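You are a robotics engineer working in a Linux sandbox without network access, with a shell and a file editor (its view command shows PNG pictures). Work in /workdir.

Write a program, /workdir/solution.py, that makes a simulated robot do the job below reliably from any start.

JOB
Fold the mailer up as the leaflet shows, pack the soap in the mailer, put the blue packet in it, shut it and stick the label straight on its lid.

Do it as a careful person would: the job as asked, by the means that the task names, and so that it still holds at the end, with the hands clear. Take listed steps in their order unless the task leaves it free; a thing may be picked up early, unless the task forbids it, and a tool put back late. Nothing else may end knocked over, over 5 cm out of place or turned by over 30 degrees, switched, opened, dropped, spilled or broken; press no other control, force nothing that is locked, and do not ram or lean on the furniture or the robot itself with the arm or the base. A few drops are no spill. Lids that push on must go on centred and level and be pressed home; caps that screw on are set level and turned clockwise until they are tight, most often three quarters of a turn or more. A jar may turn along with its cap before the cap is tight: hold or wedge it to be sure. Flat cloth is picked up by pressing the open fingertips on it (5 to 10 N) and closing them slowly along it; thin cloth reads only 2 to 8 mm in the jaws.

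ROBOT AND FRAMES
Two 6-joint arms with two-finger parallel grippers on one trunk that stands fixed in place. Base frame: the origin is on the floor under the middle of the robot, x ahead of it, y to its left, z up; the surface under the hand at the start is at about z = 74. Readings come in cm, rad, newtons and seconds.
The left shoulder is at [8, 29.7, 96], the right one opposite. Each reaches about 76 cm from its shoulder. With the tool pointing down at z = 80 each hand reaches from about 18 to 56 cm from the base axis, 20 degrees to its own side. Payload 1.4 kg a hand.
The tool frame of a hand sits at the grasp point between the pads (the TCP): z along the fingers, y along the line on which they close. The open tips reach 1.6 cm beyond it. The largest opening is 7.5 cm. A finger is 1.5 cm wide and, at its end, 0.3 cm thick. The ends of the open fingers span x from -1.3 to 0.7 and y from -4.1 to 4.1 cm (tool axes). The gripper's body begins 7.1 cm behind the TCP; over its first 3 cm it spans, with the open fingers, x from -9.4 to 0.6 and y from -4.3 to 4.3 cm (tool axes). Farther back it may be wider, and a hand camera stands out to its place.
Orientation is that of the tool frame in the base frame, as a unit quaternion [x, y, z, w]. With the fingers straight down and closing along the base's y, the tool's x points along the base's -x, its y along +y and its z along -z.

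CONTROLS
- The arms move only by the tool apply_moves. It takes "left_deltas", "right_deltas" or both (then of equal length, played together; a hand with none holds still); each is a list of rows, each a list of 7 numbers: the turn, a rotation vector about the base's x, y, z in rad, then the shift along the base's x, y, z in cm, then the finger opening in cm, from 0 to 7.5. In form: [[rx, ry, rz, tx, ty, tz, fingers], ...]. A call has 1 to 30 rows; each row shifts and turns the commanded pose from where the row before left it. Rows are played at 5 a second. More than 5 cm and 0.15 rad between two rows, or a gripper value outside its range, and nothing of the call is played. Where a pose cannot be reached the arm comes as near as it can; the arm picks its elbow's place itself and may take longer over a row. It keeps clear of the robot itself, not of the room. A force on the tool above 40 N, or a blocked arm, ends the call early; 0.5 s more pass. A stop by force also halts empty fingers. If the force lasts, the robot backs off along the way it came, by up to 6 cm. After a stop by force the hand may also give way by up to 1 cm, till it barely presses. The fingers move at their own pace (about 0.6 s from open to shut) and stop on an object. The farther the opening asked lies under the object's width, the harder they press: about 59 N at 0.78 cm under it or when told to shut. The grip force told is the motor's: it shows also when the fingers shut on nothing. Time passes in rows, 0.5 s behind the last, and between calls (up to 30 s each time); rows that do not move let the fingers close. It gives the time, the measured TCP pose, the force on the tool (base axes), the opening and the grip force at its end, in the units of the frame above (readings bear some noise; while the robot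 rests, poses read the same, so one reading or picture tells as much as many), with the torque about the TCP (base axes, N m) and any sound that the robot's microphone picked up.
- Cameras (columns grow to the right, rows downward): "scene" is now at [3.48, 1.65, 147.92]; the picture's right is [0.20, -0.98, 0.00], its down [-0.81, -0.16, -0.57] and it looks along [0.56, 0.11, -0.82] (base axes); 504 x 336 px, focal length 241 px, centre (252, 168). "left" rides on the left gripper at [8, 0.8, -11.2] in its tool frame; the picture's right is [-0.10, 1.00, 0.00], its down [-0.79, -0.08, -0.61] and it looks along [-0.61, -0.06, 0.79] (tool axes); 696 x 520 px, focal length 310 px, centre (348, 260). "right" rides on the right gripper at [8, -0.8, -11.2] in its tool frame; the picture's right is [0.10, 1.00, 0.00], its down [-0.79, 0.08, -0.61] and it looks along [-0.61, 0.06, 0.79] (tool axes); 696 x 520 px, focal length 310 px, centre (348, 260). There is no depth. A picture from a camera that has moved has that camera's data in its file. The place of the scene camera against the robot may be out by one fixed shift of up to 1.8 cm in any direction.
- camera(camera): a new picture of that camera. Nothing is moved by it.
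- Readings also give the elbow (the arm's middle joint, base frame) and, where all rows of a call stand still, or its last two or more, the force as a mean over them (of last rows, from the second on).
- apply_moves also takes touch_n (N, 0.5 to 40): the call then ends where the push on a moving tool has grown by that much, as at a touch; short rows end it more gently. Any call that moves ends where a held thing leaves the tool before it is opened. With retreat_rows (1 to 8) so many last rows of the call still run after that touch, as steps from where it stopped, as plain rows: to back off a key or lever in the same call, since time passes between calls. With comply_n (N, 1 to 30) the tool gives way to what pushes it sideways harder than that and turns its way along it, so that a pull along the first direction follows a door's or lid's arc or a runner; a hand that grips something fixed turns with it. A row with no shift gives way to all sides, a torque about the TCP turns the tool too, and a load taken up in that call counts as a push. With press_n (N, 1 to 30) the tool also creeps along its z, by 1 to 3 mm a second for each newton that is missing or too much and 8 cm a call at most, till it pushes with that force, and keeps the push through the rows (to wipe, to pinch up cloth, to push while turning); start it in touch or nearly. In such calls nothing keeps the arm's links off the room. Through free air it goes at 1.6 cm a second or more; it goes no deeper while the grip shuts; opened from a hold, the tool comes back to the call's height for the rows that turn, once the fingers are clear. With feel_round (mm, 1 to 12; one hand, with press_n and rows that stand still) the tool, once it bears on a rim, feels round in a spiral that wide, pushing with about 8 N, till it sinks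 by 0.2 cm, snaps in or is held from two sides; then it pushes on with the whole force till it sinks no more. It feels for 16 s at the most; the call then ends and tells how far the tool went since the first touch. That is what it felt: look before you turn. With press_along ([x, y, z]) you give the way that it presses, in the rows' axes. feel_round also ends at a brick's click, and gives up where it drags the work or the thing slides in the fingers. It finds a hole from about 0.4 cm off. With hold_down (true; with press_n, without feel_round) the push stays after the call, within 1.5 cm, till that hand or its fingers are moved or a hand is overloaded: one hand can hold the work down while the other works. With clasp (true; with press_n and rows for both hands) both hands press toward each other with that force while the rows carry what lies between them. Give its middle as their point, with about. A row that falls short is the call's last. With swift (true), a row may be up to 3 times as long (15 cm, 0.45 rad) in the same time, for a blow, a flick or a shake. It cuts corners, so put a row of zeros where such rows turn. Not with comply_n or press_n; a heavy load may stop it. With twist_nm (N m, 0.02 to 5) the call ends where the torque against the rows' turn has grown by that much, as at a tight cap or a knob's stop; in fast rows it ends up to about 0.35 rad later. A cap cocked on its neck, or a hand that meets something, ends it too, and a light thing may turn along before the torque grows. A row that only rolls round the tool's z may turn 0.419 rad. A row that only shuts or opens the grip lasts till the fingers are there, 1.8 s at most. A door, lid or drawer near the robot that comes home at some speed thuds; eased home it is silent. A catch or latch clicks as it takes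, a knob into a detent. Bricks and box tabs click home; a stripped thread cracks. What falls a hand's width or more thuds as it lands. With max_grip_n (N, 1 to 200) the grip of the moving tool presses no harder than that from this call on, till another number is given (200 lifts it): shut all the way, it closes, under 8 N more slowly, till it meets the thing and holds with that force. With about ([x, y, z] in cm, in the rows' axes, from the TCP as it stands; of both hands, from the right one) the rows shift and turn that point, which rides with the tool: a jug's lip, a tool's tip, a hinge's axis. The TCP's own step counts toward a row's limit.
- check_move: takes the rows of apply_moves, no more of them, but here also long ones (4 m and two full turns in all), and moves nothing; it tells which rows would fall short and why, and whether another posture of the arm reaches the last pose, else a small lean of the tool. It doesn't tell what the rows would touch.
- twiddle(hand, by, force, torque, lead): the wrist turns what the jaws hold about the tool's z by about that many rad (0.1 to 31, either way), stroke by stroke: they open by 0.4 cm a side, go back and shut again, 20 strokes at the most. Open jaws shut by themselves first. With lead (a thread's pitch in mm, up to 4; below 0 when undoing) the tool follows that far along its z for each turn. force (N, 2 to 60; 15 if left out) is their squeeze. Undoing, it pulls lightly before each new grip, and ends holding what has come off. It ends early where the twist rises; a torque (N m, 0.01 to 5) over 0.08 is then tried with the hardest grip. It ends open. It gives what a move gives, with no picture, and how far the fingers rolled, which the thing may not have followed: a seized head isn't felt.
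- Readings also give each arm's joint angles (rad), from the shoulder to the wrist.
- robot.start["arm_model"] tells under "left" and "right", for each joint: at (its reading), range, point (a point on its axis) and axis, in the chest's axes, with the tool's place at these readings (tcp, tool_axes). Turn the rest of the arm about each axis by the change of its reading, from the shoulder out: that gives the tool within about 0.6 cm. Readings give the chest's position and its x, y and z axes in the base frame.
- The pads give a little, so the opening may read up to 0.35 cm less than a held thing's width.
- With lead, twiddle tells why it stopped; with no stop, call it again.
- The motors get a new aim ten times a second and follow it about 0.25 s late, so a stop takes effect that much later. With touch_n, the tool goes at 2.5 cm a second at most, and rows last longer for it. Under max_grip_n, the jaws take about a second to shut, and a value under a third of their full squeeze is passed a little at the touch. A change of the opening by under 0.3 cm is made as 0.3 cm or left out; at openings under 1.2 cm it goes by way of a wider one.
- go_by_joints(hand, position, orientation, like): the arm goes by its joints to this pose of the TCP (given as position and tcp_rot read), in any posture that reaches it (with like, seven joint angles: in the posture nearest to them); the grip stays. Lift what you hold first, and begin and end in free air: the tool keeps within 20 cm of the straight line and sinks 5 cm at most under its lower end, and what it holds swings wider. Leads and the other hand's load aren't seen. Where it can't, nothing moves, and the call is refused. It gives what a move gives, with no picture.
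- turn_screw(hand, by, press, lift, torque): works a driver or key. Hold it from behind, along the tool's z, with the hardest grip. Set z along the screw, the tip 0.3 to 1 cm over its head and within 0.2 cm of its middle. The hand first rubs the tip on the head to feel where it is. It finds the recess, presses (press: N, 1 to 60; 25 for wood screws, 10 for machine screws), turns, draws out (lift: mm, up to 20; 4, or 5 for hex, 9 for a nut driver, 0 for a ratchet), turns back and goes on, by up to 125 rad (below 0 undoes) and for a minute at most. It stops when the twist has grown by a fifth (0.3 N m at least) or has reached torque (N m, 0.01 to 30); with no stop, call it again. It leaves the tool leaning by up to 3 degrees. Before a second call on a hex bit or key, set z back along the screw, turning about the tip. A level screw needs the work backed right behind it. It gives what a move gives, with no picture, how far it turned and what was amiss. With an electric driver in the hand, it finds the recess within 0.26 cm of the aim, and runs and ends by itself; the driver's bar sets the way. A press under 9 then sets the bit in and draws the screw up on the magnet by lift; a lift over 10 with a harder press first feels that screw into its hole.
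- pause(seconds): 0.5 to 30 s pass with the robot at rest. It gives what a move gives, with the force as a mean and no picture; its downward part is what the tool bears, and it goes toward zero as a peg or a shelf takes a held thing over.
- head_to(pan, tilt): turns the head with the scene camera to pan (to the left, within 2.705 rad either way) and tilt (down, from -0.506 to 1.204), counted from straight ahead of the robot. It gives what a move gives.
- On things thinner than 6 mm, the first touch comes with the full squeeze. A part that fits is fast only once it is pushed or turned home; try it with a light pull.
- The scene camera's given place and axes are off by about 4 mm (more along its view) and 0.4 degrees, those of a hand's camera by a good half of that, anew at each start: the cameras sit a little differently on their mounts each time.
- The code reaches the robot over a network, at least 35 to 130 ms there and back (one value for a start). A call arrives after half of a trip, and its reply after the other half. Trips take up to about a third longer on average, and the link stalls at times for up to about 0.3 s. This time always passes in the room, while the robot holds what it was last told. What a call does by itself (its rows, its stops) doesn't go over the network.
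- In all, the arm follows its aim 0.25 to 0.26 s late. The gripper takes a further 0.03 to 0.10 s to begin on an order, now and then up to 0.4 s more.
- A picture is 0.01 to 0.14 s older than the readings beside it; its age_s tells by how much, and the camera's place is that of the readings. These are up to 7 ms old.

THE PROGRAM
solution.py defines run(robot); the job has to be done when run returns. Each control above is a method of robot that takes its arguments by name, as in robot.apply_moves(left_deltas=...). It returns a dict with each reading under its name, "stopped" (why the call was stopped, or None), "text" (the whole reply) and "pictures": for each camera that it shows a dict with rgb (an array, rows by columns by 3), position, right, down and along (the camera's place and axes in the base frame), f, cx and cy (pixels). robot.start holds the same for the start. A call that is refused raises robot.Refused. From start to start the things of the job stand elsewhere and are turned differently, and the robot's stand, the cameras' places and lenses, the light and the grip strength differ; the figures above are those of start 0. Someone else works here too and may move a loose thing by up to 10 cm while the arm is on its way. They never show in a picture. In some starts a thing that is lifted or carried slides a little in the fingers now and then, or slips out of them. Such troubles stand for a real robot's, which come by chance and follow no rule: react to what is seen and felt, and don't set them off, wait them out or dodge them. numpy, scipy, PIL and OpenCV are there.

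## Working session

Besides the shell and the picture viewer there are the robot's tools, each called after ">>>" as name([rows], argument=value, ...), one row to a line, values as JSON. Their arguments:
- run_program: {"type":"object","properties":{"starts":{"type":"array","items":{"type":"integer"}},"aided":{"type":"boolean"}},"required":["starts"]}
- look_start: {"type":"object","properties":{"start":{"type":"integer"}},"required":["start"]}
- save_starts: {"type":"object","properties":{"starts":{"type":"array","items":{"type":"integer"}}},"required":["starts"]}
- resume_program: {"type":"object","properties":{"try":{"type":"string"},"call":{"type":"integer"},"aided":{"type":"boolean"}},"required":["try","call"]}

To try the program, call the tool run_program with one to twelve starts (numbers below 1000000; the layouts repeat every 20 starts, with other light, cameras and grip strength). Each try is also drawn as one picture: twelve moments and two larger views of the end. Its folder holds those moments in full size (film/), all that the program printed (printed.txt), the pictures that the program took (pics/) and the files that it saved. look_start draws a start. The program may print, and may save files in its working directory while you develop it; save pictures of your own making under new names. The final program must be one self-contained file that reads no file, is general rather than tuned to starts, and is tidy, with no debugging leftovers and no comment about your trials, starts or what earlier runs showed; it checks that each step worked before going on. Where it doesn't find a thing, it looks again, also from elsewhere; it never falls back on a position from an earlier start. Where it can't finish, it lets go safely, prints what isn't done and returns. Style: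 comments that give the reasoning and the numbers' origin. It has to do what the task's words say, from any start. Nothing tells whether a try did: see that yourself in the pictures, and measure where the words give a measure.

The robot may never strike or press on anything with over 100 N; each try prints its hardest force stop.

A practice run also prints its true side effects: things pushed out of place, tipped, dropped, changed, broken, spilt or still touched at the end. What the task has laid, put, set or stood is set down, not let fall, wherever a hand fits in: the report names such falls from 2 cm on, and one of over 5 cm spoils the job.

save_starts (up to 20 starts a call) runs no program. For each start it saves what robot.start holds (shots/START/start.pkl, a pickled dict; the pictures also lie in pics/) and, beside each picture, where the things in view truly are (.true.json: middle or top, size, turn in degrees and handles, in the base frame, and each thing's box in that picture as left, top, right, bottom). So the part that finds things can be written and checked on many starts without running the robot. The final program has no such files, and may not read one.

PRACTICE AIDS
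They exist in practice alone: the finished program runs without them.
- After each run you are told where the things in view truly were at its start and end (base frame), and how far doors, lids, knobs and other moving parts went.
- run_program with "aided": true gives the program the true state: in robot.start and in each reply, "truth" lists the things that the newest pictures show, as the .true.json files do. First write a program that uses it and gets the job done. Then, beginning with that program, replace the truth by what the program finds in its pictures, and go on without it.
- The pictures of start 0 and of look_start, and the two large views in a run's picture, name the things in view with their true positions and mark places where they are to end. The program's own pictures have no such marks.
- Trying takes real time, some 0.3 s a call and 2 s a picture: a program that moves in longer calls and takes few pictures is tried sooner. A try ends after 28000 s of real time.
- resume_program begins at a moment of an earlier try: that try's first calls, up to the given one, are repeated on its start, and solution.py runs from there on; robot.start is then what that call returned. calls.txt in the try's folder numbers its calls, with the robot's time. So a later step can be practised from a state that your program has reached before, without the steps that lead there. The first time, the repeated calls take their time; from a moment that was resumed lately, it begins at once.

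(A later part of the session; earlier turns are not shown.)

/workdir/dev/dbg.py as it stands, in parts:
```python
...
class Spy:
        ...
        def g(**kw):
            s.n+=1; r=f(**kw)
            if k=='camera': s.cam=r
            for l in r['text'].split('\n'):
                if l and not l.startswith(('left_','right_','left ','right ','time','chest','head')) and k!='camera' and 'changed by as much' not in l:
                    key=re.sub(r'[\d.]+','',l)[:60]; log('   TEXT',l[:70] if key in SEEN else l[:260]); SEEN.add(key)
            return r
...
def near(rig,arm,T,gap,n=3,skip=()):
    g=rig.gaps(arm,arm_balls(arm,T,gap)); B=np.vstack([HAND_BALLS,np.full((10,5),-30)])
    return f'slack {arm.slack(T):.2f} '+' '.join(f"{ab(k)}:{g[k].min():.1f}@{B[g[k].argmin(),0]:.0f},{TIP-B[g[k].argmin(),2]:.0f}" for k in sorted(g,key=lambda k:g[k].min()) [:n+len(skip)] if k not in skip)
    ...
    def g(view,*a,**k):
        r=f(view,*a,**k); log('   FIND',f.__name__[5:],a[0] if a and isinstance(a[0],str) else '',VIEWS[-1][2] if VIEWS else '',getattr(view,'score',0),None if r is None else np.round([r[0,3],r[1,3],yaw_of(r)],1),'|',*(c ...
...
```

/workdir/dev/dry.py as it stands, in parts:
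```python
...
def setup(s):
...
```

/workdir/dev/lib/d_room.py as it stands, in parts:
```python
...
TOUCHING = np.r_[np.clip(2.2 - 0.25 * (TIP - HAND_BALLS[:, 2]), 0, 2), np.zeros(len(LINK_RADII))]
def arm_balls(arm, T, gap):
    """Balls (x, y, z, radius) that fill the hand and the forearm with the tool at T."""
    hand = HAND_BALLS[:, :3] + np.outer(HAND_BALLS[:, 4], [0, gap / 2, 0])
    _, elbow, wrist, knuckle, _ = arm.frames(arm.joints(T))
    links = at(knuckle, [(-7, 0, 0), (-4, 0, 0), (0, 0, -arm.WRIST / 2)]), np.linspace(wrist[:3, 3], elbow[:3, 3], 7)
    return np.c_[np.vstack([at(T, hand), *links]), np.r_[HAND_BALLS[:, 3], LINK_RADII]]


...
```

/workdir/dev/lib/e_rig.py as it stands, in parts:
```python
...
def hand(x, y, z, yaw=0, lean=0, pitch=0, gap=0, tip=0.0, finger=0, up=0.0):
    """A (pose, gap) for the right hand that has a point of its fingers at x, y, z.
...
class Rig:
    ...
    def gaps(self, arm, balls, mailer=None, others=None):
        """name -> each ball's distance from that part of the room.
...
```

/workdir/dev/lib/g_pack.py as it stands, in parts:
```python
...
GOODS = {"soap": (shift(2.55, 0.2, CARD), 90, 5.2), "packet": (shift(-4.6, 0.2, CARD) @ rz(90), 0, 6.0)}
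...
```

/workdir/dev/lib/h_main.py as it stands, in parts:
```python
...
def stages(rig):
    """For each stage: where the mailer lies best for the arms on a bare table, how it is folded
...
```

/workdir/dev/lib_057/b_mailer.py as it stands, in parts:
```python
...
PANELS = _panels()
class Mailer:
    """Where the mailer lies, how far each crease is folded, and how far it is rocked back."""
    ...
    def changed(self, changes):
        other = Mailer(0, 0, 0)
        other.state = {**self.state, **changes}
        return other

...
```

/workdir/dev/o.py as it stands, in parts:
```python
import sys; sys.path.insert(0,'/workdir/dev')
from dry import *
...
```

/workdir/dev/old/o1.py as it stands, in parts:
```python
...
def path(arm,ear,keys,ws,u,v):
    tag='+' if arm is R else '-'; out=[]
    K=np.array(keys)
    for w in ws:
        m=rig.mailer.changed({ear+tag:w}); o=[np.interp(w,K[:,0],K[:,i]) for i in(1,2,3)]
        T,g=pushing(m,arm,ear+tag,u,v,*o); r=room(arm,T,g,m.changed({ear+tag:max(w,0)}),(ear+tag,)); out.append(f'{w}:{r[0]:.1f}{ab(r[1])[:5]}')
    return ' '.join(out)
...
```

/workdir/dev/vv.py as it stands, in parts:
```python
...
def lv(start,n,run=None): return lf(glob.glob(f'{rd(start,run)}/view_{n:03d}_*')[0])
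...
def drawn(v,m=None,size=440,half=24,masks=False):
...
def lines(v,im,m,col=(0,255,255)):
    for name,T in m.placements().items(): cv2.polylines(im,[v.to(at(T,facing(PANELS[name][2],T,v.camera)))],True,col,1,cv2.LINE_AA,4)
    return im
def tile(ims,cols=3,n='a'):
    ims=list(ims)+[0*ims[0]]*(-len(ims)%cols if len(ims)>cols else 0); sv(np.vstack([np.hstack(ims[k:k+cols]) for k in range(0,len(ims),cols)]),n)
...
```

>>> run_program(starts=[24,27,31,37,25,29], aided=true)

```text
start 24: the program ran to its end; ended at 915 s after 526 calls; force stops 0; side effects: none; picture: runs/058_start24/film.png
truly, at the start (base frame, cm): mailer middle [41.8, 13.7, 74.1], turned -76.0 degrees; soap middle [52.6, 47.2, 74.9], turned 104.0 degrees; mailer inside top [42.2, 13.8, 74.3], turned -76.0 degrees; blue packet middle [52.7, 35.8, 74.8], turned -166.0 degrees; label middle [41.9, -21.0, 81.5], turned -69.0 degrees; mailer left inner wall middle [37.6, 31.1, 74.1], turned to -0.0 degrees (shut 90.0, open 0.0); mailer right front ear middle [37.0, 1.0, 74.1], turned to -0.0 degrees (shut 90.0, open 0.0); mailer left wall top middle [38.3, 28.3, 74.1], turned to -0.0 degrees (shut 90.0, open 0.0); mailer left front ear middle [31.7, 22.9, 74.1], turned to -0.0 degrees (shut 90.0, open 0.0); mailer left outer wall middle [39.0, 25.4, 74.1], turned to -0.0 degrees (shut 90.0, open 0.0); mailer front wall middle [34.2, 11.9, 74.1], turned to 0.0 degrees (shut 90.0, open 0.0); mailer right outer wall middle [44.6, 2.1, 74.1], turned to -0.0 degrees (shut 90.0, open 0.0); mailer left back ear middle [46.6, 26.5, 74.1], turned to 0.0 degrees (shut 90.0, open 0.0); mailer right wall top middle [45.3, -0.8, 74.1], turned to -0.0 degrees (shut 90.0, open 0.0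); mailer right inner wall middle [46.0, -3.6, 74.1], turned to 0.0 degrees (shut 90.0, open 0.0); label feeder middle [46.1, -19.3, 77.7], turned -69.0 degrees
truly, at the end (base frame, cm): label middle [38.5, 3.3, 82.2], turned -94.0 degrees; bottle cap middle [43.7, -65.5, 75.1], turned 90.0 degrees; folded red t-shirt middle [46.9, 70.5, 77.1], turned -89.0 degrees; folded red t-shirt middle [47.2, 71.0, 75.0], turned -91.0 degrees; refill bottle middle [52.7, -71.5, 80.9], turned 4.0 degrees; mailer left wall top middle [37.6, 13.9, 79.5], turned to 85.3 degrees (shut 90.0, open 0.0)
truly, parts that move: mailer left inner wall turns from 90 (shut) to 0 (open) degrees: -0 at the start, -0 to 109.8 on the way, 93.9 at the end; mailer right front ear turns from 90 (shut) to 0 (open) degrees: -0 at the start, -11 to 144 on the way, 89.5 at the end; mailer left wall top turns from 90 (shut) to 0 (open) degrees: -0 at the start, -0 to 98.8 on the way, 85.3 at the end; mailer left front ear turns from 90 (shut) to 0 (open) degrees: -0 at the start, -11 to 145.1 on the way, 89.4 at the end; mailer left outer wall turns from 90 (shut) to 0 (open) degrees: -0 at the start, -0 to 90.5 on the way, 89.5 at the end; mailer front wall turns from 90 (shut) to 0 (open) degrees: 0 at the start, 0 to 141.7 on the way, 90.7 at the end; mailer right outer wall turns from 90 (shut) to 0 (open) degrees: -0 at the start, -0 to 90.5 on the way, 89.5 at the end; mailer left back ear turns from 90 (shut) to 0 (open) degrees: 0 at the start, -8 to 139 on the way, 89.4 at the end

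start 27: the program ran to its end; ended at 99 s after 55 calls; force stops 0; side effects: none; picture: runs/058_start27/film.png
truly, at the start (base frame, cm): mailer middle [39.9, -0.3, 74.2], turned -70.0 degrees; soap middle [32.6, 39.2, 74.9], turned -1.0 degrees; mailer inside top [40.3, -0.2, 74.3], turned -70.0 degrees; blue packet middle [68.9, 31.7, 74.8], turned -19.0 degrees; label middle [52.2, -21.7, 81.5], turned -82.0 degrees; mailer left inner wall middle [33.9, 16.5, 74.2], turned to 0.0 degrees (shut 90.0, open 0.0); mailer left wall top middle [34.9, 13.8, 74.2], turned to -0.0 degrees (shut 90.0, open 0.0); mailer left outer wall middle [35.9, 11.0, 74.2], turned to 0.0 degrees (shut 90.0, open 0.0); mailer left back ear middle [43.3, 12.8, 74.2], turned to 0.0 degrees (shut 90.0, open 0.0); mailer left front ear middle [28.9, 7.7, 74.2], turned to 0.0 degrees (shut 90.0, open 0.0); mailer left lid wing middle [51.1, 14.4, 74.2], turned to 0.0 degrees (shut 90.0, open 0.0); mailer back wall middle [47.3, 2.3, 74.1], turned to 0.0 degrees (shut 90.0, open 0.0); mailer front wall middle [32.6, -2.9, 74.2], turned to 0.0 degrees (shut 90.0, open 0.0); mailer right front ear middle [36.5, -13.5, 74.2], turned to -0.0 degrees (shut 90.0, open 0.0); mailer lid middle [54.5, 4.9, 74.2], turned to 0.0 degrees (shut 90.0, open 0.0); mailer right inner wall middle [45.9, -17.1, 74.2], turned to -0.0 degrees (shut 90.0, open 0.0)
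truly, at the end (base frame, cm): mailer middle [39.9, -0.3, 74.2], turned -70.0 degrees; soap middle [32.6, 39.2, 74.9], turned -1.0 degrees; mailer inside top [40.3, -0.2, 74.3], turned -70.0 degrees; blue packet middle [68.9, 31.7, 74.8], turned -19.0 degrees; label middle [52.2, -21.7, 81.5], turned -82.0 degrees; folded red t-shirt middle [46.9, 65.5, 77.1], turned -89.0 degrees; folded red t-shirt middle [47.2, 66.0, 75.0], turned -91.0 degrees; bottle cap middle [43.7, -70.5, 75.1], turned 90.0 degrees; refill bottle middle [52.7, -76.5, 80.9], turned 4.0 degrees; mailer left inner wall middle [33.9, 16.5, 74.2], turned to 0.0 degrees (shut 90.0, open 0.0)
truly, parts that move: mailer left inner wall turns from 90 (shut) to 0 (open) degrees: 0 at the start, 0 to 0 on the way, 0 at the end; mailer left wall top turns from 90 (shut) to 0 (open) degrees: -0 at the start, -0 to -0 on the way, -0 at the end; mailer left outer wall turns from 90 (shut) to 0 (open) degrees: 0 at the start, 0 to 0 on the way, 0 at the end; mailer left back ear turns from 90 (shut) to 0 (open) degrees: 0 at the start, 0 to 0 on the way, 0 at the end; mailer left front ear turns from 90 (shut) to 0 (open) degrees: 0 at the start, 0 to 0 on the way, 0 at the end; mailer left lid wing turns from 90 (shut) to 0 (open) degrees: 0 at the start, 0 to 0 on the way, 0 at the end; mailer back wall turns from 90 (shut) to 0 (open) degrees: 0 at the start, 0 to 0 on the way, 0 at the end; mailer front wall turns from 90 (shut) to 0 (open) degrees: 0 at the start, 0 to 0 on the way, 0 at the end

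start 31: the program ran to its end; ended at 898 s after 507 calls; force stops 0; side effects: blue packet was let fall 2 cm into its place; picture: runs/058_start31/film.png
truly, at the start (base frame, cm): mailer middle [41.8, -10.1, 74.1], turned -33.0 degrees; soap middle [51.7, 29.8, 74.9], turned 121.0 degrees; mailer inside top [42.0, -9.8, 74.3], turned -33.0 degrees; blue packet middle [29.4, 7.4, 74.8], turned 67.0 degrees; label middle [36.6, -40.2, 81.5], turned -60.0 degrees; mailer left inner wall middle [26.8, -0.3, 74.1], turned to -0.0 degrees (shut 90.0, open 0.0); mailer left wall top middle [29.2, -1.9, 74.1], turned to -0.0 degrees (shut 90.0, open 0.0); mailer left back ear middle [36.6, 2.5, 74.1], turned to 0.0 degrees (shut 90.0, open 0.0); mailer left outer wall middle [31.7, -3.5, 74.1], turned to -0.0 degrees (shut 90.0, open 0.0); mailer left lid wing middle [41.8, 8.4, 74.1], turned to 0.0 degrees (shut 90.0, open 0.0); mailer left front ear middle [28.2, -10.3, 74.1], turned to -0.0 degrees (shut 90.0, open 0.0); mailer front wall middle [37.5, -16.6, 74.1], turned to 0.0 degrees (shut 90.0, open 0.0); mailer back wall middle [46.1, -3.6, 74.1], turned to -0.0 degrees (shut 90.0, open 0.0); mailer lid middle [50.3, 2.8, 74.1], turned to -0.0 degrees (shut 90.0, open 0.0); mailer right front ear middle [46.9, -22.7, 74.1], turned to -0.0 degrees (shut 90.0, open 0.0); label feeder middle [40.6, -37.9, 77.7], turned -60.0 degrees
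truly, at the end (base frame, cm): mailer middle [39.5, 3.1, 74.1], turned -99.0 degrees; soap middle [38.8, 0.3, 75.2], turned 82.0 degrees; mailer inside top [39.9, 3.0, 74.3], turned -99.0 degrees; blue packet middle [39.6, 7.0, 75.1], turned 175.0 degrees; label middle [36.6, -40.2, 81.5], turned -60.0 degrees; folded red t-shirt middle [41.9, 55.5, 77.1], turned -89.0 degrees; folded red t-shirt middle [42.2, 55.9, 75.0], turned -91.0 degrees; label feeder middle [40.6, -37.9, 77.7], turned -60.0 degrees
truly, parts that move: mailer left inner wall turns from 90 (shut) to 0 (open) degrees: -0 at the start, -0 to 110.2 on the way, 97.1 at the end; mailer left wall top turns from 90 (shut) to 0 (open) degrees: -0 at the start, -0 to 99.4 on the way, 82 at the end; mailer left back ear turns from 90 (shut) to 0 (open) degrees: 0 at the start, -1.1 to 137.3 on the way, 89.4 at the end; mailer left outer wall turns from 90 (shut) to 0 (open) degrees: -0 at the start, -0 to 90.5 on the way, 89.5 at the end; mailer left lid wing turns from 90 (shut) to 0 (open) degrees: 0 at the start, 0 to 2.3 on the way, 1.5 at the end; mailer left front ear turns from 90 (shut) to 0 (open) degrees: -0 at the start, -12.6 to 143.1 on the way, 89.4 at the end; mailer front wall turns from 90 (shut) to 0 (open) degrees: 0 at the start, 0 to 142.4 on the way, 89.5 at the end; mailer back wall turns from 90 (shut) to 0 (open) degrees: -0 at the start, -0 to 120.2 on the way, 90.3 at the end

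start 37: the program ran to its end; ended at 328 s after 157 calls; force stops 0; side effects: none; picture: runs/058_start37/film.png
truly, at the start (base frame, cm): mailer middle [29.0, 12.2, 74.1], turned -71.0 degrees; soap middle [48.9, 42.1, 74.9], turned -27.0 degrees; mailer inside top [29.4, 12.4, 74.3], turned -71.0 degrees; blue packet middle [38.9, 35.6, 74.8], turned -82.0 degrees; label middle [36.7, -18.1, 81.5], turned -58.0 degrees; mailer right front ear middle [25.4, -0.8, 74.1], turned to -0.0 degrees (shut 90.0, open 0.0); mailer right outer wall middle [32.9, 0.9, 74.1], turned to -0.0 degrees (shut 90.0, open 0.0); mailer right wall top middle [33.8, -1.9, 74.1], turned to -0.0 degrees (shut 90.0, open 0.0); mailer right inner wall middle [34.8, -4.7, 74.1], turned to 0.0 degrees (shut 90.0, open 0.0); mailer front wall middle [21.7, 9.8, 74.1], turned to 0.0 degrees (shut 90.0, open 0.0); mailer right back ear middle [39.9, 4.1, 74.1], turned to 0.0 degrees (shut 90.0, open 0.0); mailer back wall middle [36.4, 14.8, 74.1], turned to -0.0 degrees (shut 90.0, open 0.0); label feeder middle [40.6, -15.7, 77.7], turned -58.0 degrees; mailer left inner wall middle [23.3, 29.2, 74.1], turned to -0.0 degrees (shut 90.0, open 0.0); mailer left wall top middle [24.2, 26.4, 74.1], turned to -0.0 degrees (shut 90.0, open 0.0); mailer left outer wall middle [25.2, 23.6, 74.1], turned to -0.0 degrees (shut 90.0, open 0.0)
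truly, at the end (base frame, cm): mailer middle [31.8, 14.7, 74.2], turned -47.0 degrees; soap middle [47.1, 52.0, 74.9], turned -45.0 degrees; mailer inside top [32.0, 15.0, 74.3], turned -47.0 degrees; blue packet middle [24.8, 47.1, 74.8], turned -132.0 degrees; label middle [36.7, -18.1, 81.5], turned -58.0 degrees; bottle cap middle [33.7, -65.5, 75.1], turned 90.0 degrees; folded red t-shirt middle [36.9, 70.5, 77.1], turned -89.0 degrees; mailer left lid wing middle [35.8, 32.4, 77.3], turned to 0.0 degrees (shut 90.0, open 0.0); folded red t-shirt middle [37.2, 70.9, 75.0], turned -91.0 degrees; refill bottle middle [42.7, -71.5, 80.9], turned 4.0 degrees; mailer left back ear middle [29.6, 28.0, 74.9], turned to 0.0 degrees (shut 90.0, open 0.0); mailer left inner wall middle [19.5, 27.7, 74.2], turned to -0.0 degrees (shut 90.0, open 0.0); mailer left wall top middle [21.5, 25.6, 74.2], turned to -0.0 degrees (shut 90.0, open 0.0); mailer left outer wall middle [23.5, 23.4, 74.2], turned to 0.0 degrees (shut 90.0, open 0.0); mailer tuck flap middle [47.7, 29.7, 79.5], turned to 1.3 degrees (shut 90.0, open 0.0); refill bottle middle [51.2, -71.5, 80.9], turned 51.0 degrees
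truly, parts that move: mailer right front ear turns from 90 (shut) to 0 (open) degrees: -0 at the start, -0 to -0 on the way, 0 at the end; mailer right outer wall turns from 90 (shut) to 0 (open) degrees: -0 at the start, -0 to 0.1 on the way, 0.1 at the end; mailer right wall top turns from 90 (shut) to 0 (open) degrees: -0 at the start, -0 to -0 on the way, -0 at the end; mailer right inner wall turns from 90 (shut) to 0 (open) degrees: 0 at the start, 0 to 0 on the way, -0 at the end; mailer front wall turns from 90 (shut) to 0 (open) degrees: 0 at the start, 0 to 2.3 on the way, 1.3 at the end; mailer right back ear turns from 90 (shut) to 0 (open) degrees: 0 at the start, 0 to 0 on the way, 0 at the end; mailer back wall turns from 90 (shut) to 0 (open) degrees: -0 at the start, -0 to 57.2 on the way, 17.6 at the end; mailer left inner wall turns from 90 (shut) to 0 (open) degrees: -0 at the start, -0 to -0 on the way, -0 at the end

start 25: the program ran to its end; ended at 383 s after 212 calls; force stops 0; side effects: none; picture: runs/058_start25/film.png
truly, at the start (base frame, cm): mailer middle [51.5, 0.7, 74.1], turned 112.0 degrees; soap middle [45.6, 39.4, 74.9], turned -132.0 degrees; mailer inside top [51.2, 0.5, 74.3], turned 112.0 degrees; blue packet middle [36.3, 23.8, 74.8], turned -73.0 degrees; label middle [49.3, -33.8, 81.5], turned -103.0 degrees; mailer tuck flap middle [30.5, -7.8, 74.1], turned to -0.0 degrees (shut 90.0, open 0.0); mailer lid middle [37.2, -5.1, 74.1], turned to -0.0 degrees (shut 90.0, open 0.0); mailer right inner wall middle [44.8, 17.3, 74.1], turned to 0.0 degrees (shut 90.0, open 0.0); mailer left lid wing middle [40.9, -14.5, 74.1], turned to 0.0 degrees (shut 90.0, open 0.0); mailer right wall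 top middle [45.9, 14.6, 74.1], turned to -0.0 degrees (shut 90.0, open 0.0); mailer right back ear middle [40.2, 8.2, 74.1], turned to 0.0 degrees (shut 90.0, open 0.0); mailer right outer wall middle [47.0, 11.8, 74.1], turned to -0.0 degrees (shut 90.0, open 0.0); mailer right lid wing middle [33.4, 4.2, 74.1], turned to 0.0 degrees (shut 90.0, open 0.0); mailer back wall middle [44.3, -2.2, 74.1], turned to -0.0 degrees (shut 90.0, open 0.0); mailer left back ear middle [48.6, -12.6, 74.1], turned to 0.0 degrees (shut 90.0, open 0.0); mailer right front ear middle [54.4, 14.0, 74.1], turned to -0.0 degrees (shut 90.0, open 0.0)
truly, at the end (base frame, cm): mailer middle [35.2, 4.3, 76.1], turned -99.0 degrees; soap middle [45.6, 39.4, 74.9], turned -132.0 degrees; mailer inside top [35.6, 4.2, 76.1], turned -99.0 degrees; blue packet middle [32.2, 38.3, 74.8], turned -136.0 degrees; label middle [49.3, -33.8, 81.5], turned -103.0 degrees; folded red t-shirt middle [46.9, 60.5, 77.1], turned -89.0 degrees; folded red t-shirt middle [47.2, 60.9, 75.0], turned -91.0 degrees; bottle cap middle [43.7, -75.5, 75.1], turned 90.0 degrees; mailer left inner wall middle [38.1, 21.9, 76.2], turned to 0.0 degrees (shut 90.0, open 0.0); mailer left front ear middle [32.9, 16.0, 80.5], turned to -1.2 degrees (shut 90.0, open 0.0); mailer left wall top middle [37.6, 19.0, 76.2], turned to 0.0 degrees (shut 90.0, open 0.0); label feeder middle [53.8, -34.8, 77.7], turned -103.0 degrees; mailer left outer wall middle [37.1, 16.1, 76.2], turned to 0.9 degrees (shut 90.0, open 0.0); mailer right inner wall middle [32.3, -13.4, 76.1], turned to -0.0 degrees (shut 90.0, open 0.0)
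truly, parts that move: mailer tuck flap turns from 90 (shut) to 0 (open) degrees: -0 at the start, -0 to 1.8 on the way, 1.4 at the end; mailer lid turns from 90 (shut) to 0 (open) degrees: -0 at the start, -1.2 to 12 on the way, 0 at the end; mailer right inner wall turns from 90 (shut) to 0 (open) degrees: 0 at the start, 0 to 0 on the way, -0 at the end; mailer left lid wing turns from 90 (shut) to 0 (open) degrees: 0 at the start, 0 to 0.1 on the way, 0.1 at the end; mailer right wall top turns from 90 (shut) to 0 (open) degrees: -0 at the start, -0 to -0 on the way, -0 at the end; mailer right back ear turns from 90 (shut) to 0 (open) degrees: 0 at the start, 0 to 0.1 on the way, 0.1 at the end; mailer right outer wall turns from 90 (shut) to 0 (open) degrees: -0 at the start, -0 to 1 on the way, 0.1 at the end; mailer right lid wing turns from 90 (shut) to 0 (open) degrees: 0 at the start, 0 to 0.1 on the way, 0.1 at the end

start 29: the program ran to its end; ended at 965 s after 524 calls; force stops 0; side effects: none; picture: runs/058_start29/film.png
truly, at the start (base frame, cm): mailer middle [33.5, -1.5, 74.1], turned -135.0 degrees; soap middle [43.5, 25.7, 74.9], turned -119.0 degrees; mailer inside top [33.8, -1.8, 74.3], turned -135.0 degrees; blue packet middle [27.2, 27.4, 74.8], turned -166.0 degrees; label middle [45.2, -34.3, 81.5], turned -74.0 degrees; mailer left front ear middle [36.1, 11.9, 74.1], turned to -0.0 degrees (shut 90.0, open 0.0); mailer right back ear middle [31.0, -14.8, 74.1], turned to 0.0 degrees (shut 90.0, open 0.0); mailer right outer wall middle [25.0, -9.9, 74.1], turned to -0.0 degrees (shut 90.0, open 0.0); mailer right wall top middle [22.9, -12.0, 74.1], turned to -0.0 degrees (shut 90.0, open 0.0); mailer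 right lid wing middle [37.3, -19.6, 74.1], turned to 0.0 degrees (shut 90.0, open 0.0); mailer back wall middle [39.0, -7.0, 74.1], turned to -0.0 degrees (shut 90.0, open 0.0); mailer right inner wall middle [20.8, -14.1, 74.1], turned to 0.0 degrees (shut 90.0, open 0.0); mailer left wall top middle [44.2, 9.1, 74.1], turned to -0.0 degrees (shut 90.0, open 0.0); mailer left inner wall middle [46.2, 11.1, 74.1], turned to -0.0 degrees (shut 90.0, open 0.0); mailer left outer wall middle [42.0, 7.0, 74.1], turned to -0.0 degrees (shut 90.0, open 0.0); mailer lid middle [44.4, -12.4, 74.1], turned to -0.0 degrees (shut 90.0, open 0.0)
truly, at the end (base frame, cm): mailer middle [38.3, 2.8, 74.1], turned -93.0 degrees; soap middle [38.2, 0.2, 75.2], turned -93.0 degrees; mailer inside top [38.7, 2.8, 74.3], turned -93.0 degrees; blue packet middle [39.4, 6.9, 75.1], turned -4.0 degrees; label middle [45.2, -34.3, 81.5], turned -74.0 degrees; folded red t-shirt middle [36.9, 60.5, 77.1], turned -89.0 degrees; folded red t-shirt middle [37.2, 60.9, 75.0], turned -91.0 degrees; bottle cap middle [33.7, -75.5, 75.1], turned 90.0 degrees; label feeder middle [49.6, -33.0, 77.7], turned -74.0 degrees; refill bottle middle [42.7, -81.5, 80.9], turned 4.0 degrees; refill bottle middle [51.2, -81.5, 80.9], turned 51.0 degrees
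truly, parts that move: mailer left front ear turns from 90 (shut) to 0 (open) degrees: -0 at the start, -10 to 142.4 on the way, 89.4 at the end; mailer right back ear turns from 90 (shut) to 0 (open) degrees: 0 at the start, -7.7 to 135.7 on the way, 89.4 at the end; mailer right outer wall turns from 90 (shut) to 0 (open) degrees: -0 at the start, -0 to 90.5 on the way, 89.5 at the end; mailer right wall top turns from 90 (shut) to 0 (open) degrees: -0 at the start, -0.3 to 98 on the way, 82.1 at the end; mailer right lid wing turns from 90 (shut) to 0 (open) degrees: 0 at the start, -0.4 to 145 on the way, 85 at the end; mailer back wall turns from 90 (shut) to 0 (open) degrees: -0 at the start, -0 to 89.9 on the way, 89.7 at the end; mailer right inner wall turns from 90 (shut) to 0 (open) degrees: 0 at the start, -0.1 to 110.1 on the way, 97.1 at the end; mailer left wall top turns from 90 (shut) to 0 (open) degrees: -0 at the start, -0 to 99.4 on the way, 80.3 at the end
```

```bash
cd /workdir; dev/sm 58 200
```

```text
== runs/058_start24
!! TROUBLE 10 the tuck did not stay folded ['fold_flaps', 'fold_flap'] x=38.4 y=3.5 yaw=-94.8 back=88 be+=90 be-=90 front=88 fe+=90 fe-=90 inner+=99 inner-=94 lid=6 rim+=81 rim-=85 side+=90 side-=90 t
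!! TROUBLE 14 the label does not lie straight on the lid ['press_label', 'label_on_lid'] x=37.2 y=5.1 yaw=-92.0 back=90 be+=90 be-=90 front=90 fe+=90 fe-=90 inner+=99 inner-=94 lid=54 rim+=81 rim-=85 
GAVE UP
== runs/058_start25
!! TROUBLE 3 a place is out of the left hand's reach ['fold_back', 'approach', 'travel'] x=35.1 y=4.5 yaw=-99.0 back=22 front=85 tilt=22 z=1.8
GAVE UP
== runs/058_start27
!! TROUBLE 1 the packet is not in sight ['make_room', 'look_for'] x=39.9 yaw=-70.0
GAVE UP
== runs/058_start29
!! TROUBLE 8 the soap slipped out of the fingers ['<lambda>', 'pack', 'set_down'] x=39.9 y=4.0 yaw=-89.1 back=88 be+=90 be-=90 front=88 fe+=90 fe-=90 inner+=99 inner-=100 lid=3 rim+=82 rim-=80 side+=9
!! TROUBLE 10 the tuck did not stay folded ['fold_flaps', 'fold_flap'] x=38.6 y=3.4 yaw=-91.2 back=89 be+=90 be-=90 front=88 fe+=90 fe-=90 inner+=99 inner-=100 rim+=82 rim-=80 side+=90 side-=88 tuck=3
!! TROUBLE 10 the tuck did not stay folded ['fold_flaps', 'fold_flap'] x=38.2 y=2.8 yaw=-93.6 back=89 be+=90 be-=90 front=88 fe+=90 fe-=90 inner+=99 inner-=100 rim+=82 rim-=80 side+=90 side-=88 tuck=3
GAVE UP
== runs/058_start31
!! TROUBLE 10 the tuck did not stay folded ['fold_flaps', 'fold_flap'] x=39.9 y=3.4 yaw=-97.8 back=89 be+=90 be-=90 front=88 fe+=90 fe-=90 inner+=100 inner-=98 rim+=80 rim-=80 side+=90 side-=88 wing+=
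!! TROUBLE 10 the tuck did not stay folded ['fold_flaps', 'fold_flap'] x=39.5 y=3.1 yaw=-99.3 back=89 be+=90 be-=90 front=88 fe+=90 fe-=90 inner+=100 inner-=98 rim+=80 rim-=82 side+=90 side-=88 wing+=
GAVE UP
== runs/058_start37
!! TROUBLE 2 the lid did not come up ['fold_front', 'lift_lid'] x=29.4 y=13.1 yaw=-51.3
!! TROUBLE 2 the front wall was missed ['fold_front', 'pinch'] x=31.8 y=14.7 yaw=-46.8 back=17
GAVE UP
```

```bash
cd /workdir; dev/lg 31 10f 150 58 | tail -32 | cut -d' ' -f4-; dev/lg 24 12-14f 170 58
```

```text
tip5.3,2.6,10.2 hold6.3,5.0,9.4 piv-0.1,5.2,15.4 R e-0.3,-0.4,-0.2 | yaw=-96 wing+=143 soap=39.8,0.9,75.3,85,0
| packet=40.1,7.6,75.1,177,0
R | wing+=84
SEE fold_flap:16 422s,423l,424r x=39.8(-0.4) y=3.3(-0.1) yaw=-95(+0.6) wing+=84(+0) mis=0.002 1s |
SEE fold_flap:6 426s,427l,428r x=40.2(+0.1) y=3.2(-0.2) yaw=-95(+1.5) mis=0.003 1s |
tip3.1,5.6,19.6 hold6.2,5.0,9.5 piv-0.1,5.0,15.4 R e0.6,-0.2,0.4 | tuck=5
tip3.1,5.3,19.6 hold6.2,5.0,9.5 piv-0.1,4.9,15.4 R e0.7,-0.3,0.5 |
tip3.1,4.3,19.8 hold6.2,4.9,9.4 piv-0.0,4.4,15.4 R e1.3,-0.4,1.1 F6,-1,2 | x=39.7 yaw=-99 lid=1 soap=39.3,1.1,75.2,82,0 packet=3
tip3.1,4.1,19.8 hold6.2,4.9,9.4 piv-0.0,4.3,15.4 R e1.6,-0.4,1.4 F7,0,0 |
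tip3.1,3.9,19.8 hold6.1,4.8,9.5 piv0.1,4.2,15.4 R e1.7,-0.5,1.5 F7,-2,0 |
tip3.1,3.6,19.8 hold6.1,4.8,9.5 piv0.0,4.0,15.4 R e2.6,-0.6,2.4 F8,-3,5 | y=3.8 soap=38.9,1.2,75.2,80,0
tip3.0,3.0,19.7 hold6.1,4.8,9.5 piv0.0,3.7,15.4 R e2.9,-0.6,2.7 F8,-3,5 | yaw=-103 packet=39.8,7.9,75.1,170,0
tip3.0,3.0,19.7 hold6.1,4.8,9.5 piv0.0,3.6,15.4 R e3.0,-0.5,2.9 F9,-3,5 | x=39.4 wing-=2
tip3.0,2.9,19.5 hold6.1,4.8,9.4 piv0.0,3.6,15.4 R e3.6,-0.6,3.7 F5,-7,13 |
tip3.0,2.9,19.6 hold6.1,4.8,9.4 piv0.0,3.6,15.4 R e3.6,-0.6,3.7 F6,-7,12 |
tip3.0,2.9,19.5 hold6.1,4.8,9.4 piv0.0,3.6,15.4 R e3.6,-0.7,3.7 F4,-8,12 |
tip3.0,3.1,19.2 hold6.1,4.8,9.4 piv-0.1,3.8,15.4 R e4.1,-0.7,4.4 F0,-10,19 |
tip2.9,3.2,19.2 hold6.1,4.9,9.4 piv-0.1,3.9,15.4 R e4.1,-0.7,4.4 F-1,-10,19 |
tip2.9,3.2,19.2 hold6.1,4.9,9.4 piv-0.1,3.9,15.4 R e4.1,-0.7,4.4 F1,-12,19 |
tip2.9,4.0,18.8 hold6.2,5.0,9.4 piv-0.1,4.4,15.4 R e4.8,-0.7,5.2 F-2,-12,23 | x=39.8 yaw=-100 soap=39.3,1.2,75.3,81,0 packet=40.
tip2.9,4.0,18.8 hold6.2,5.0,9.4 piv-0.1,4.5,15.4 R e4.9,-0.7,5.2 F-3,-12,22 |
tip2.9,4.0,18.8 hold6.2,5.0,9.4 piv-0.1,4.5,15.4 R e4.9,-0.7,5.2 F-2,-12,22 |
tip2.9,5.3,18.5 hold6.3,5.1,9.4 piv-0.2,4.8,15.4 R e5.7,-0.7,6.0 F-2,-14,25 | tuck=-6
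tip2.9,5.3,18.5 hold6.3,5.1,9.4 piv-0.2,4.8,15.4 R e5.7,-0.8,6.0 F-1,-15,26 |
tip2.8,5.4,18.5 hold6.3,5.1,9.4 piv-0.3,4.8,15.4 R e5.8,-0.8,6.0 F-2,-14,25 |
tip2.6,6.4,18.3 hold6.5,5.2,9.4 piv-0.6,5.4,15.4 R e6.1,-0.6,6.6 F-5,-15,29 | x=40.4 yaw=-95 soap=40,1.2,75.3,86,0 packet=40.3,7
tip2.6,6.6,18.4 hold6.5,5.2,9.4 piv-0.6,5.5,15.4 R e6.2,-0.4,6.7 F-5,-12,28 |
tip2.6,6.6,18.4 hold6.5,5.2,9.4 piv-0.6,5.5,15.4 R e6.2,-0.2,6.7 F-3,-12,28 |
R | x=39.9 y=3.4 yaw=-98 tuck=1 soap=39.3,0.7,75.2,83,0 packet=39.9,7.4,75.1,175,0
SEE fold_flap:16 455s,456l,457r x=39.7(-0.2) y=3.5(+0.1) yaw=-98(-0.3) tuck=0(-1) mis=0.008 1s |
the tuck did not stay folded ['fold_flaps', 'fold_flap'] x=39.9 y=3.4 yaw=-97.8 back=89 be+=90 be-=90 front=88 fe+=90 fe-=90 inner+=100 
L e0.1,0.4,-0.7 |
STEP 12 shutting the lid call 468 t=803 real=1802
   SEE shut_lid:4 469s,470r x=39.9(+0.6) y=5.9(+0.8) yaw=-90(+1.2) lid=6(-2) tuck=85(+20) mis=0.000 0s |
   SEE shut_lid:4 472s x=40.1(+0.8) y=5.7(+0.6) yaw=-90(+0.8) lid=7(-1) tuck=85(+19) mis=0.001 0s |
809 shut_lid:5 approach R e0.3,0.0,-0.4 |
811 shut_lid:7 move R e0.1,0.1,0.6 | lid=21
813 shut_lid:10 move R e0.3,0.2,0.5 | yaw=-92
819 shut_lid:12 move R e0.7,0.5,1.4 | lid=81 wing+=88 wing-=88
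824 shut_lid:14 move R e0.3,0.3,0.4 | x=37.2 yaw=-94 lid=84 tuck=57 soap=39.3,2.7,75.2,86,0 packet=37.3,9.6,75.1,173,0
826 shut_lid:18 move R e0.3,0.3,0.6 F-0,-1,5 |
827 shut_lid:18 move R e0.2,0.3,0.8 F-0,-1,9 | lid=86 tuck=47
828 shut_lid:18 move R e0.1,0.3,1.0 F2,-1,15 | tuck=42
829 shut_lid:18 move R e0.0,0.3,1.3 F1,-2,18 | tuck=38
830 shut_lid:18 move R e-0.0,0.3,1.5 F-1,-2,24 | tuck=33
836 shut_lid:19 wait | tuck=29
839 shut_lid:20 move R | tuck=49 lid=55
   SEE shut_lid:24 487s x=37.9(+0.7) y=5.6(+0.5) yaw=-93(+0.8) lid=88 mis=0.000 0s |
DONE x=37.2 y=5.1 yaw=-94.1 back=90 be+=90 be-=90 front=90 fe+=90 fe-=90 inner+=99 inner-=94 lid=55 rim+=81 rim-=85 side+=90 side-=90 tuck=49 wing+=88 wing-=88
STEP 13 laying the label on the lid call 487 t=844 real=1884
   FIND feeder  488s 0.89 [ 47.  -18.1 -66. ] |
   SEE peel_label:6 489s x=37.9(+0.7) y=5.7(+0.6) yaw=-93(+0.7) mis=0.000 0s |
   FIND label  492r 0.87 [ 42.9 -20.3 -68. ] |
   FIND label  494r 0.87 [ 42.9 -20.4 -68. ] |
858 peel_label:27 move R e-0.5,-0.0,0.0 | label=42,-21,82.1,-69,0
860 peel_label:28 move R e0.3,0.2,0.8 | label=42.4,-20.8,82.6,-69,0
864 peel_label:29 move R | label=40.9,-21.3,87.5,-68,61
868 lay_label:5 travel R e-0.2,0.1,0.4 | label=37.9,3.3,84.4,-93,42
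878 label_slip:9 travel L | label=38.1,3.3,84,-94,42
   FIND label  502l 0.72 [0.3 0.1 2. ] |
   SEE lay_label:7 503s,504l,505r x=37.9 y=5.6 yaw=-93 mis=0.000 0s |
886 lay_label:16 move R | lid=86 label=37.8,3.4,80.6,-96,3
891 lay_label:19 feel L F-0,0,4 |
895 lay_label:20 go L F1,0,4 |
896 lay_label:21 move R e0.5,0.0,0.8 |
899 lay_label:22 move R e1.3,-0.1,-1.5 | label=37.5,3.4,79.9,-96,3
900 lay_label:24 follow L | lid=69 label=37.8,3.5,81.2,-95,20
909 lay_label:25 rest R e1.2,-0.1,-1.7 | lid=54 tuck=52 label=38.5,3.3,82.2,-94,35
DONE x=37.2 y=5.1 yaw=-94.1 back=90 be+=90 be-=90 front=90 fe+=90 fe-=90 inner+=99 inner-=94 lid=54 rim+=81 rim-=85 side+=90 side-=90 tuck=52 wing+=88 wing-=88
STEP 14 pressing the label down call 521 t=910 real=2047
914 press_label:3 rest L | yaw=-92
   SEE label_on_lid:2 523s x=37.9(+0.7) y=5.4(+0.5) yaw=-91(+0.6) lid=87 tuck=90 wing+=90 wing-=90 mis=0.000 0s |
   FIND label  524s 0.4 None |
!! TROUBLE 14 the label does not lie straight on the lid ['press_label', 'label_on_lid'] x=37.2 y=5.1 yaw=-92.0 back=90 be+=90 be-=90 front=90 fe+=90 fe-=90 inner+=99 inn
```

```bash
cd /workdir; dev/lg 27 0-1f 150 58 | grep -v calibrate | tail -8;  dev/lg 25 0 200 58 | grep SITES; dev/lg 25 2-3f 150 58 | tail -5; dev/lg 31 1-9 150 58 | grep "packet=\|set_down\|soap="; dev/lg 29 8 150 58 | grep "soap=\|set_down\|TEXT"
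```

```text
BLOCKS feeder=56,-20,-78/12x12x8 soap=32,39,0/8x5x2 packet=68,32,164/6x4x2 thing 1=77,4,-92/52x25x30 thing 2=47,68,-99/24x25x6 thing 3=33,78,-84/4x5x6
STEP 1 making room call 40 t=85 real=91
   SEE make_room:3 41s x=39.2(-0.7) y=-0.1(+0.2) yaw=-70(-0.2) mis=0.015 0s |
   FIND goods soap 42s 0.52 [31.7 39.1  0. ] |
   FIND goods packet 43s 0.26 None |
   FIND goods packet 45s 0.28 None |
   FIND goods packet 47s 0.29 None |
!! TROUBLE 1 the packet is not in sight ['make_room', 'look_for'] x=39.9 yaw=-70.0
SITES lift=34,5,-60 walls=34,5,-99 ears-=39,4,-90 ears+=39,4,-90 side+=38,4,-90 side-=39,4,-90 pack=39,4,-90 wing=39,4,-90 shut=40,6,-90
374 fold_front:36 move R | tilt=22
   SEE fold_front:38 209s,210r x=37.0(+1.8) y=6.8(+2.5) yaw=-99(+0.2) front=71(-14) back=-6(-28) rock=-0(-22) mis=0.054 1s |
DONE x=35.1 y=4.5 yaw=-99.0 back=22 front=85 tilt=22 z=1.8
STEP 3 folding the back wall call 210 t=374 real=617
!! TROUBLE 3 a place is out of the left hand's reach ['fold_back', 'approach', 'travel'] x=35.1 y=4.5 yaw=-99.0 back=22 front=85 tilt=22 z=1.8
103 pick_up:28 go L g5.17 | soap=51.1,30.4,78,120,0
106 make_room:15 travel L g5.17 | soap=30,36.4,78.1,135,0
108 set_down:6 feel L g5.19 | soap=30.1,36.5,75,135,0
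109 set_down:6 feel L g5.19 |
132 pick_up:28 go L g5.96 | packet=30.2,6.8,78,66,0
136 make_room:15 travel L e-0.1,-0.2,-0.4 g5.96 | packet=50.5,37.6,78.3,-1,1
137 make_room:15 travel L g5.96 | packet=50.8,37.8,78.7,-1,1
140 set_down:6 feel L g5.96 | packet=50.8,37.8,74.9,-1,1
140 set_down:6 feel L F1,-1,4 g5.96 |
666 pick_up:28 go L g5.28 | soap=29.8,36.3,78.4,135,0
672 pack:8 travel L g5.28 | soap=39.4,1,82.4,91,1
678 set_down:6 feel L g5.26 | soap=39.4,1,75.2,91,0
679 set_down:6 feel L g5.26 |
706 pick_up:28 go L g5.96 | packet=50.6,37,78.1,-1,0
713 pack:8 travel L g5.96 | x=39.7 y=3.4 yaw=-93 lid=-1 soap=39.5,0.8,75.2,88,0 packet=39.7,8.2,82.6,179,1
718 set_down:6 feel L g5.96 | inner-=98 packet=40.1,7.8,77.6,177,1
719 set_down:6 feel L g5.96 |
720 set_down:7 follow L | x=40.1 yaw=-96 packet=40.1,7.7,75.1,177,0
701 pick_up:28 go L g5.3 | soap=27.4,39.5,78.4,-90,0
   TEXT stopped in row 11 (left hand): the held thing left the tool; the comma
707 pack:8 travel L | soap=36.6,26.1,74.9,-95,0
!! TROUBLE 8 the soap slipped out of the fingers ['<lambda>', 'pack', 'set_down'] x=39.9 y=4.0 yaw=-89.1 back=88 be+=90 be-=90 front=88 fe+=90 fe-=90 
736 pick_up:28 go L g5.28 | soap=36.1,26.2,78.4,-96,0
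741 pack:8 travel L g5.28 | soap=39.9,1.1,82.7,-89,1
746 set_down:6 feel L g5.26 | soap=39.7,1.2,75.2,-89,0
748 set_down:6 feel L g5.28 |
```

```bash
cd /workdir; dev/lg 37 0 200 58 | grep SITES; dev/lg 37 2 140 58
```

```text
SITES lift=28,13,-48 walls=28,13,-83 ears-=38,16,-90 ears+=44,22,-102 side+=35,20,-66 side-=39,6,-90 pack=39,6,-90 wing=37,10,-90 shut=38,10,-90
STEP 2 folding the front wall call 73 t=144 real=178
   SEE slide_blank:4 74s x=27.9(-1.1) y=12.3(+0.0) yaw=-71(-0.3) mis=0.008 0s |
148 drag:19 travel L g1.72 |
   SEE drag:21 77s,78r x=27.9(-1.1) y=12.3(+0.1) yaw=-72(-0.3) mis=0.008 0s |
162 drag:23 follow L e2.2,-0.2,-0.2 F3,0,6 R e-0.6,-0.5,-0.2 | y=13.1 yaw=-54
163 drag:25 follow L e0.1,0.0,-0.4 R e-0.1,-0.4,-0.5 |
   SEE slide_blank:4 82s,83r x=28.0(-1.2) y=13.2(+0.1) yaw=-54(-0.3) mis=0.003 0s |
176 drag:19 travel R e0.1,0.0,0.5 |
   SEE drag:21 87s,88l,89r x=27.9(-1.3) y=13.2(+0.1) yaw=-54(-0.5) mis=0.004 0s |
182 drag:23 follow L e1.6,0.1,-0.2 F4,-0,7 R e-1.3,-0.4,-0.4 F-3,-2,5 | x=29.4 yaw=-51
183 drag:25 follow L e0.2,0.2,-0.5 R e-0.1,0.0,-0.7 |
   SEE slide_blank:4 93s,94l,95r x=28.2(-1.2) y=13.2(+0.2) yaw=-52(-0.4) mis=0.006 1s |
194 hold:7 press R e-0.1,-0.1,-0.7 F-0,-1,27 |
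   SEE lift_lid:10 100s,101r x=32.2(+2.8) y=10.0(-3.0) yaw=-36(+14.9) mis=0.059 0s |
204 lift_lid:19 move L e-1.2,0.8,-0.2 F-4,4,2 |
   SEE lift_lid:27 114s,115r x=37.9(+8.4) y=8.2(-4.8) yaw=-5(+46.5) back=-5(-5) mis=0.177 3s |
226 lift_lid:28 lift_off R e-0.1,-0.2,-2.5 |
!! TROUBLE 2 the lid did not come up ['fold_front', 'lift_lid'] x=29.4 y=13.1 yaw=-51.3
STEP 2 folding the front wall call 118 t=236 real=327
   SEE slide_blank:4 119s x=28.5(-1.0) y=13.1(+0.0) yaw=-52(-0.6) mis=0.008 1s |
240 lift_lid:6 approach L e0.4,0.3,0.1 |
248 hold:5 travel R e0.2,0.4,0.2 |
251 hold:7 press R e-0.2,-0.1,-0.7 F-2,-5,28 |
   SEE lift_lid:10 126s,127r x=28.5(-0.9) y=13.2(+0.2) yaw=-51(-0.2) mis=0.007 0s |
261 lift_lid:19 move L e-0.9,1.1,-0.3 F-3,5,0 |
264 lift_lid:20 move L | back=3
275 lift_lid:22 move L e0.2,0.6,-0.2 | tuck=2 back=57 lid=12
280 lift_lid:24 move L | back=22 lid=0
   SEE lift_lid:27 140s,141r x=28.9(-0.6) y=13.1(+0.1) yaw=-50(+1.2) back=20(-2) mis=0.006 1s |
282 lift_lid:28 lift_off R e-0.3,-0.2,-2.6 |
299 fold_front:12 go L | x=29.8 tilt=20 z=1.9 back=20
   SEE fold_front:15 147s,148l,149r x=28.4(-1.4) y=13.2(-0.1) yaw=-52(+0.3) back=18(-2) rock=18(-2) mis=0.008 1s |
302 fold_front:17 move R e-0.3,-0.6,-0.5 | tilt=12 z=1.1 front=2 back=12
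303 fold_front:18 lift_off L | y=13.6 tilt=14 back=17
309 fold_front:19 approach L | x=30.2
312 fold_front:20 pinch R e0.4,0.0,-0.1 | x=31.8 y=14.7 yaw=-47 tilt=0 z=0.1
!! TROUBLE 2 the front wall was missed ['fold_front', 'pinch'] x=31.8 y=14.7 yaw=-46.8 back=17
GAVE UP
```

```bash
cd /workdir; cat > dev/t4.py <<'E'
import sys;sys.path.insert(0,'/workdir/dev')
from dry import *
rig=setup(3); L=rig.left; tray=stages(rig)['pack'][1]
for site in [(39,4,-90),(39,4,-70),(39,4,-55),(33,0,-75)]:
  rig.mailer=Mailer(*site).changed(tray); F=rig.mailer.frame
  for name,x in (('soap',2.55),('packet',-4.6),('soap',-2.55),('packet',4.6)):
    out=[]; w=GOODS[name][2]
    for y,pitch,lean in product((-.3,0.2),(0,8,15,22,30,38),(0,3,6,10,14)):
        z=.75+.8*np.sin(np.radians(pitch))+w/2*np.sin(np.radians(lean))
        T=F@hand(x,y,z,-90,lean,pitch)[0]; g=rig.gaps(L,arm_balls(L,T,w+.6)); r={k:(g[k]+TOUCHING).min() for k in PANELS if k!='floor'}; k=min(r,key=r.get)
        out.append((round(r[k],1),y,pitch,lean,near(rig,L,T,w+.6,3,('floor','table'))[11:70]))
    print(site,name,x,*sorted(out)[-1])
E
python3 dev/t4.py; grep -h "fold_front:1[2-9]\|fold_front:20" runs/058_start2[459]/log.txt | cut -c1-150
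```

```text
(39, 4, -90) soap 2.55 0.8 0.2 8 10 front:-0.1@-2,5 tuck:0.8@-30,32 lid:0.9@-0,7
(39, 4, -90) packet -4.6 0.3 0.2 30 14 front:-0.7@-1,5 inner-:0.3@-0,6 rim-:0.4@-0,6 fe-:0.7@-0,6
(39, 4, -90) soap -2.55 0.6 0.2 15 14 front:-0.4@-2,5 tuck:1.2@-30,32 lid:1.4@-0,7
(39, 4, -90) packet 4.6 0.6 0.2 22 10 front:-0.4@-1,5 lid:0.5@-0,7 tuck:0.6@-30,32
(39, 4, -70) soap 2.55 0.9 0.2 15 10 front:-0.1@-1,5 lid:0.9@-0,7 back:1.3@0,4
(39, 4, -70) packet -4.6 0.6 0.2 22 10 front:-0.4@-1,5 lid:0.5@-0,7 back:0.9@0,4
(39, 4, -70) soap -2.55 0.9 0.2 15 10 front:-0.1@-1,5 lid:0.9@-0,7 back:1.3@0,4
(39, 4, -70) packet 4.6 0.6 0.2 22 10 front:-0.4@-1,5 lid:0.5@-0,7 back:0.9@0,4
(39, 4, -55) soap 2.55 0.9 0.2 15 10 front:-0.1@-1,5 lid:0.9@-0,7 back:1.3@0,4
(39, 4, -55) packet -4.6 0.6 0.2 22 10 front:-0.4@-1,5 lid:0.5@-0,7 back:0.9@0,4
(39, 4, -55) soap -2.55 0.9 0.2 15 10 front:-0.1@-1,5 lid:0.9@-0,7 back:1.3@0,4
(39, 4, -55) packet 4.6 0.6 0.2 22 10 front:-0.4@-1,5 lid:0.5@-0,7 back:0.9@0,4
(33, 0, -75) soap 2.55 0.9 0.2 15 10 front:-0.1@-1,5 lid:0.9@-0,7 back:1.3@0,4
(33, 0, -75) packet -4.6 0.6 0.2 22 10 front:-0.4@-1,5 lid:0.5@-0,7 back:0.9@0,4
(33, 0, -75) soap -2.55 0.9 0.2 15 10 front:-0.1@-1,5 lid:0.9@-0,7 back:1.3@0,4
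(33, 0, -75) packet 4.6 0.6 0.2 22 10 front:-0.4@-1,5 lid:0.5@-0,7 back:0.9@0,4
186 fold_front:12 go L | x=34.4 tilt=24 z=2.0
   SEE fold_front:15 93s,94l,95r x=34.6(+0.2) y=9.1(+0.4) yaw=-64(+1.0) back=22(-1) rock=23(-1) mis=0.001 1s |
189 fold_front:17 move R |
191 fold_front:18 lift_off L |
198 fold_front:19 approach L |
201 fold_front:20 pinch R e0.8,0.6,0.6 g0.27 | y=9.0 tilt=14 z=1.2 front=52
327 fold_front:12 go L | tilt=24 z=2.1
   SEE fold_front:15 192s,193l,194r x=33.6(-1.1) y=5.3(+0.4) yaw=-58(-0.2) back=23(-1) rock=24(-0) mis=0.000 1s |
330 fold_front:17 move R |
331 fold_front:18 lift_off L |
340 fold_front:19 approach L |
344 fold_front:20 pinch R e0.6,0.6,0.9 g0.28 | tilt=14 z=1.2 front=51 back=22
318 fold_front:12 go L | x=33.4 tilt=24 z=2.1
   SEE fold_front:15 169s,170l,171r x=32.1(-1.4) y=4.8(-0.0) yaw=-66(-0.6) back=23(-1) rock=24(-1) mis=0.006 1s | y=4.8
321 fold_front:17 move R |
322 fold_front:18 lift_off L |
330 fold_front:19 approach L |
334 fold_front:20 pinch R e0.8,0.8,0.9 g0.27 | tilt=16 z=1.4 front=50 back=23
```

```bash
cd /workdir; python3 - <<'E'
import sys;sys.path.insert(0,'/workdir/dev')
from vv import *
ims=[]
for s,n in ((37,100),(37,101),(37,149),(25,209),(25,210),(27,43)):
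    v=lv(s,n,58); im=drawn(v,size=420,half=34 if s!=27 else 0,masks=n!=149); lines(v,im,v.m); ims.append(im)
tile(ims)
E
```

```text
(no output)
```

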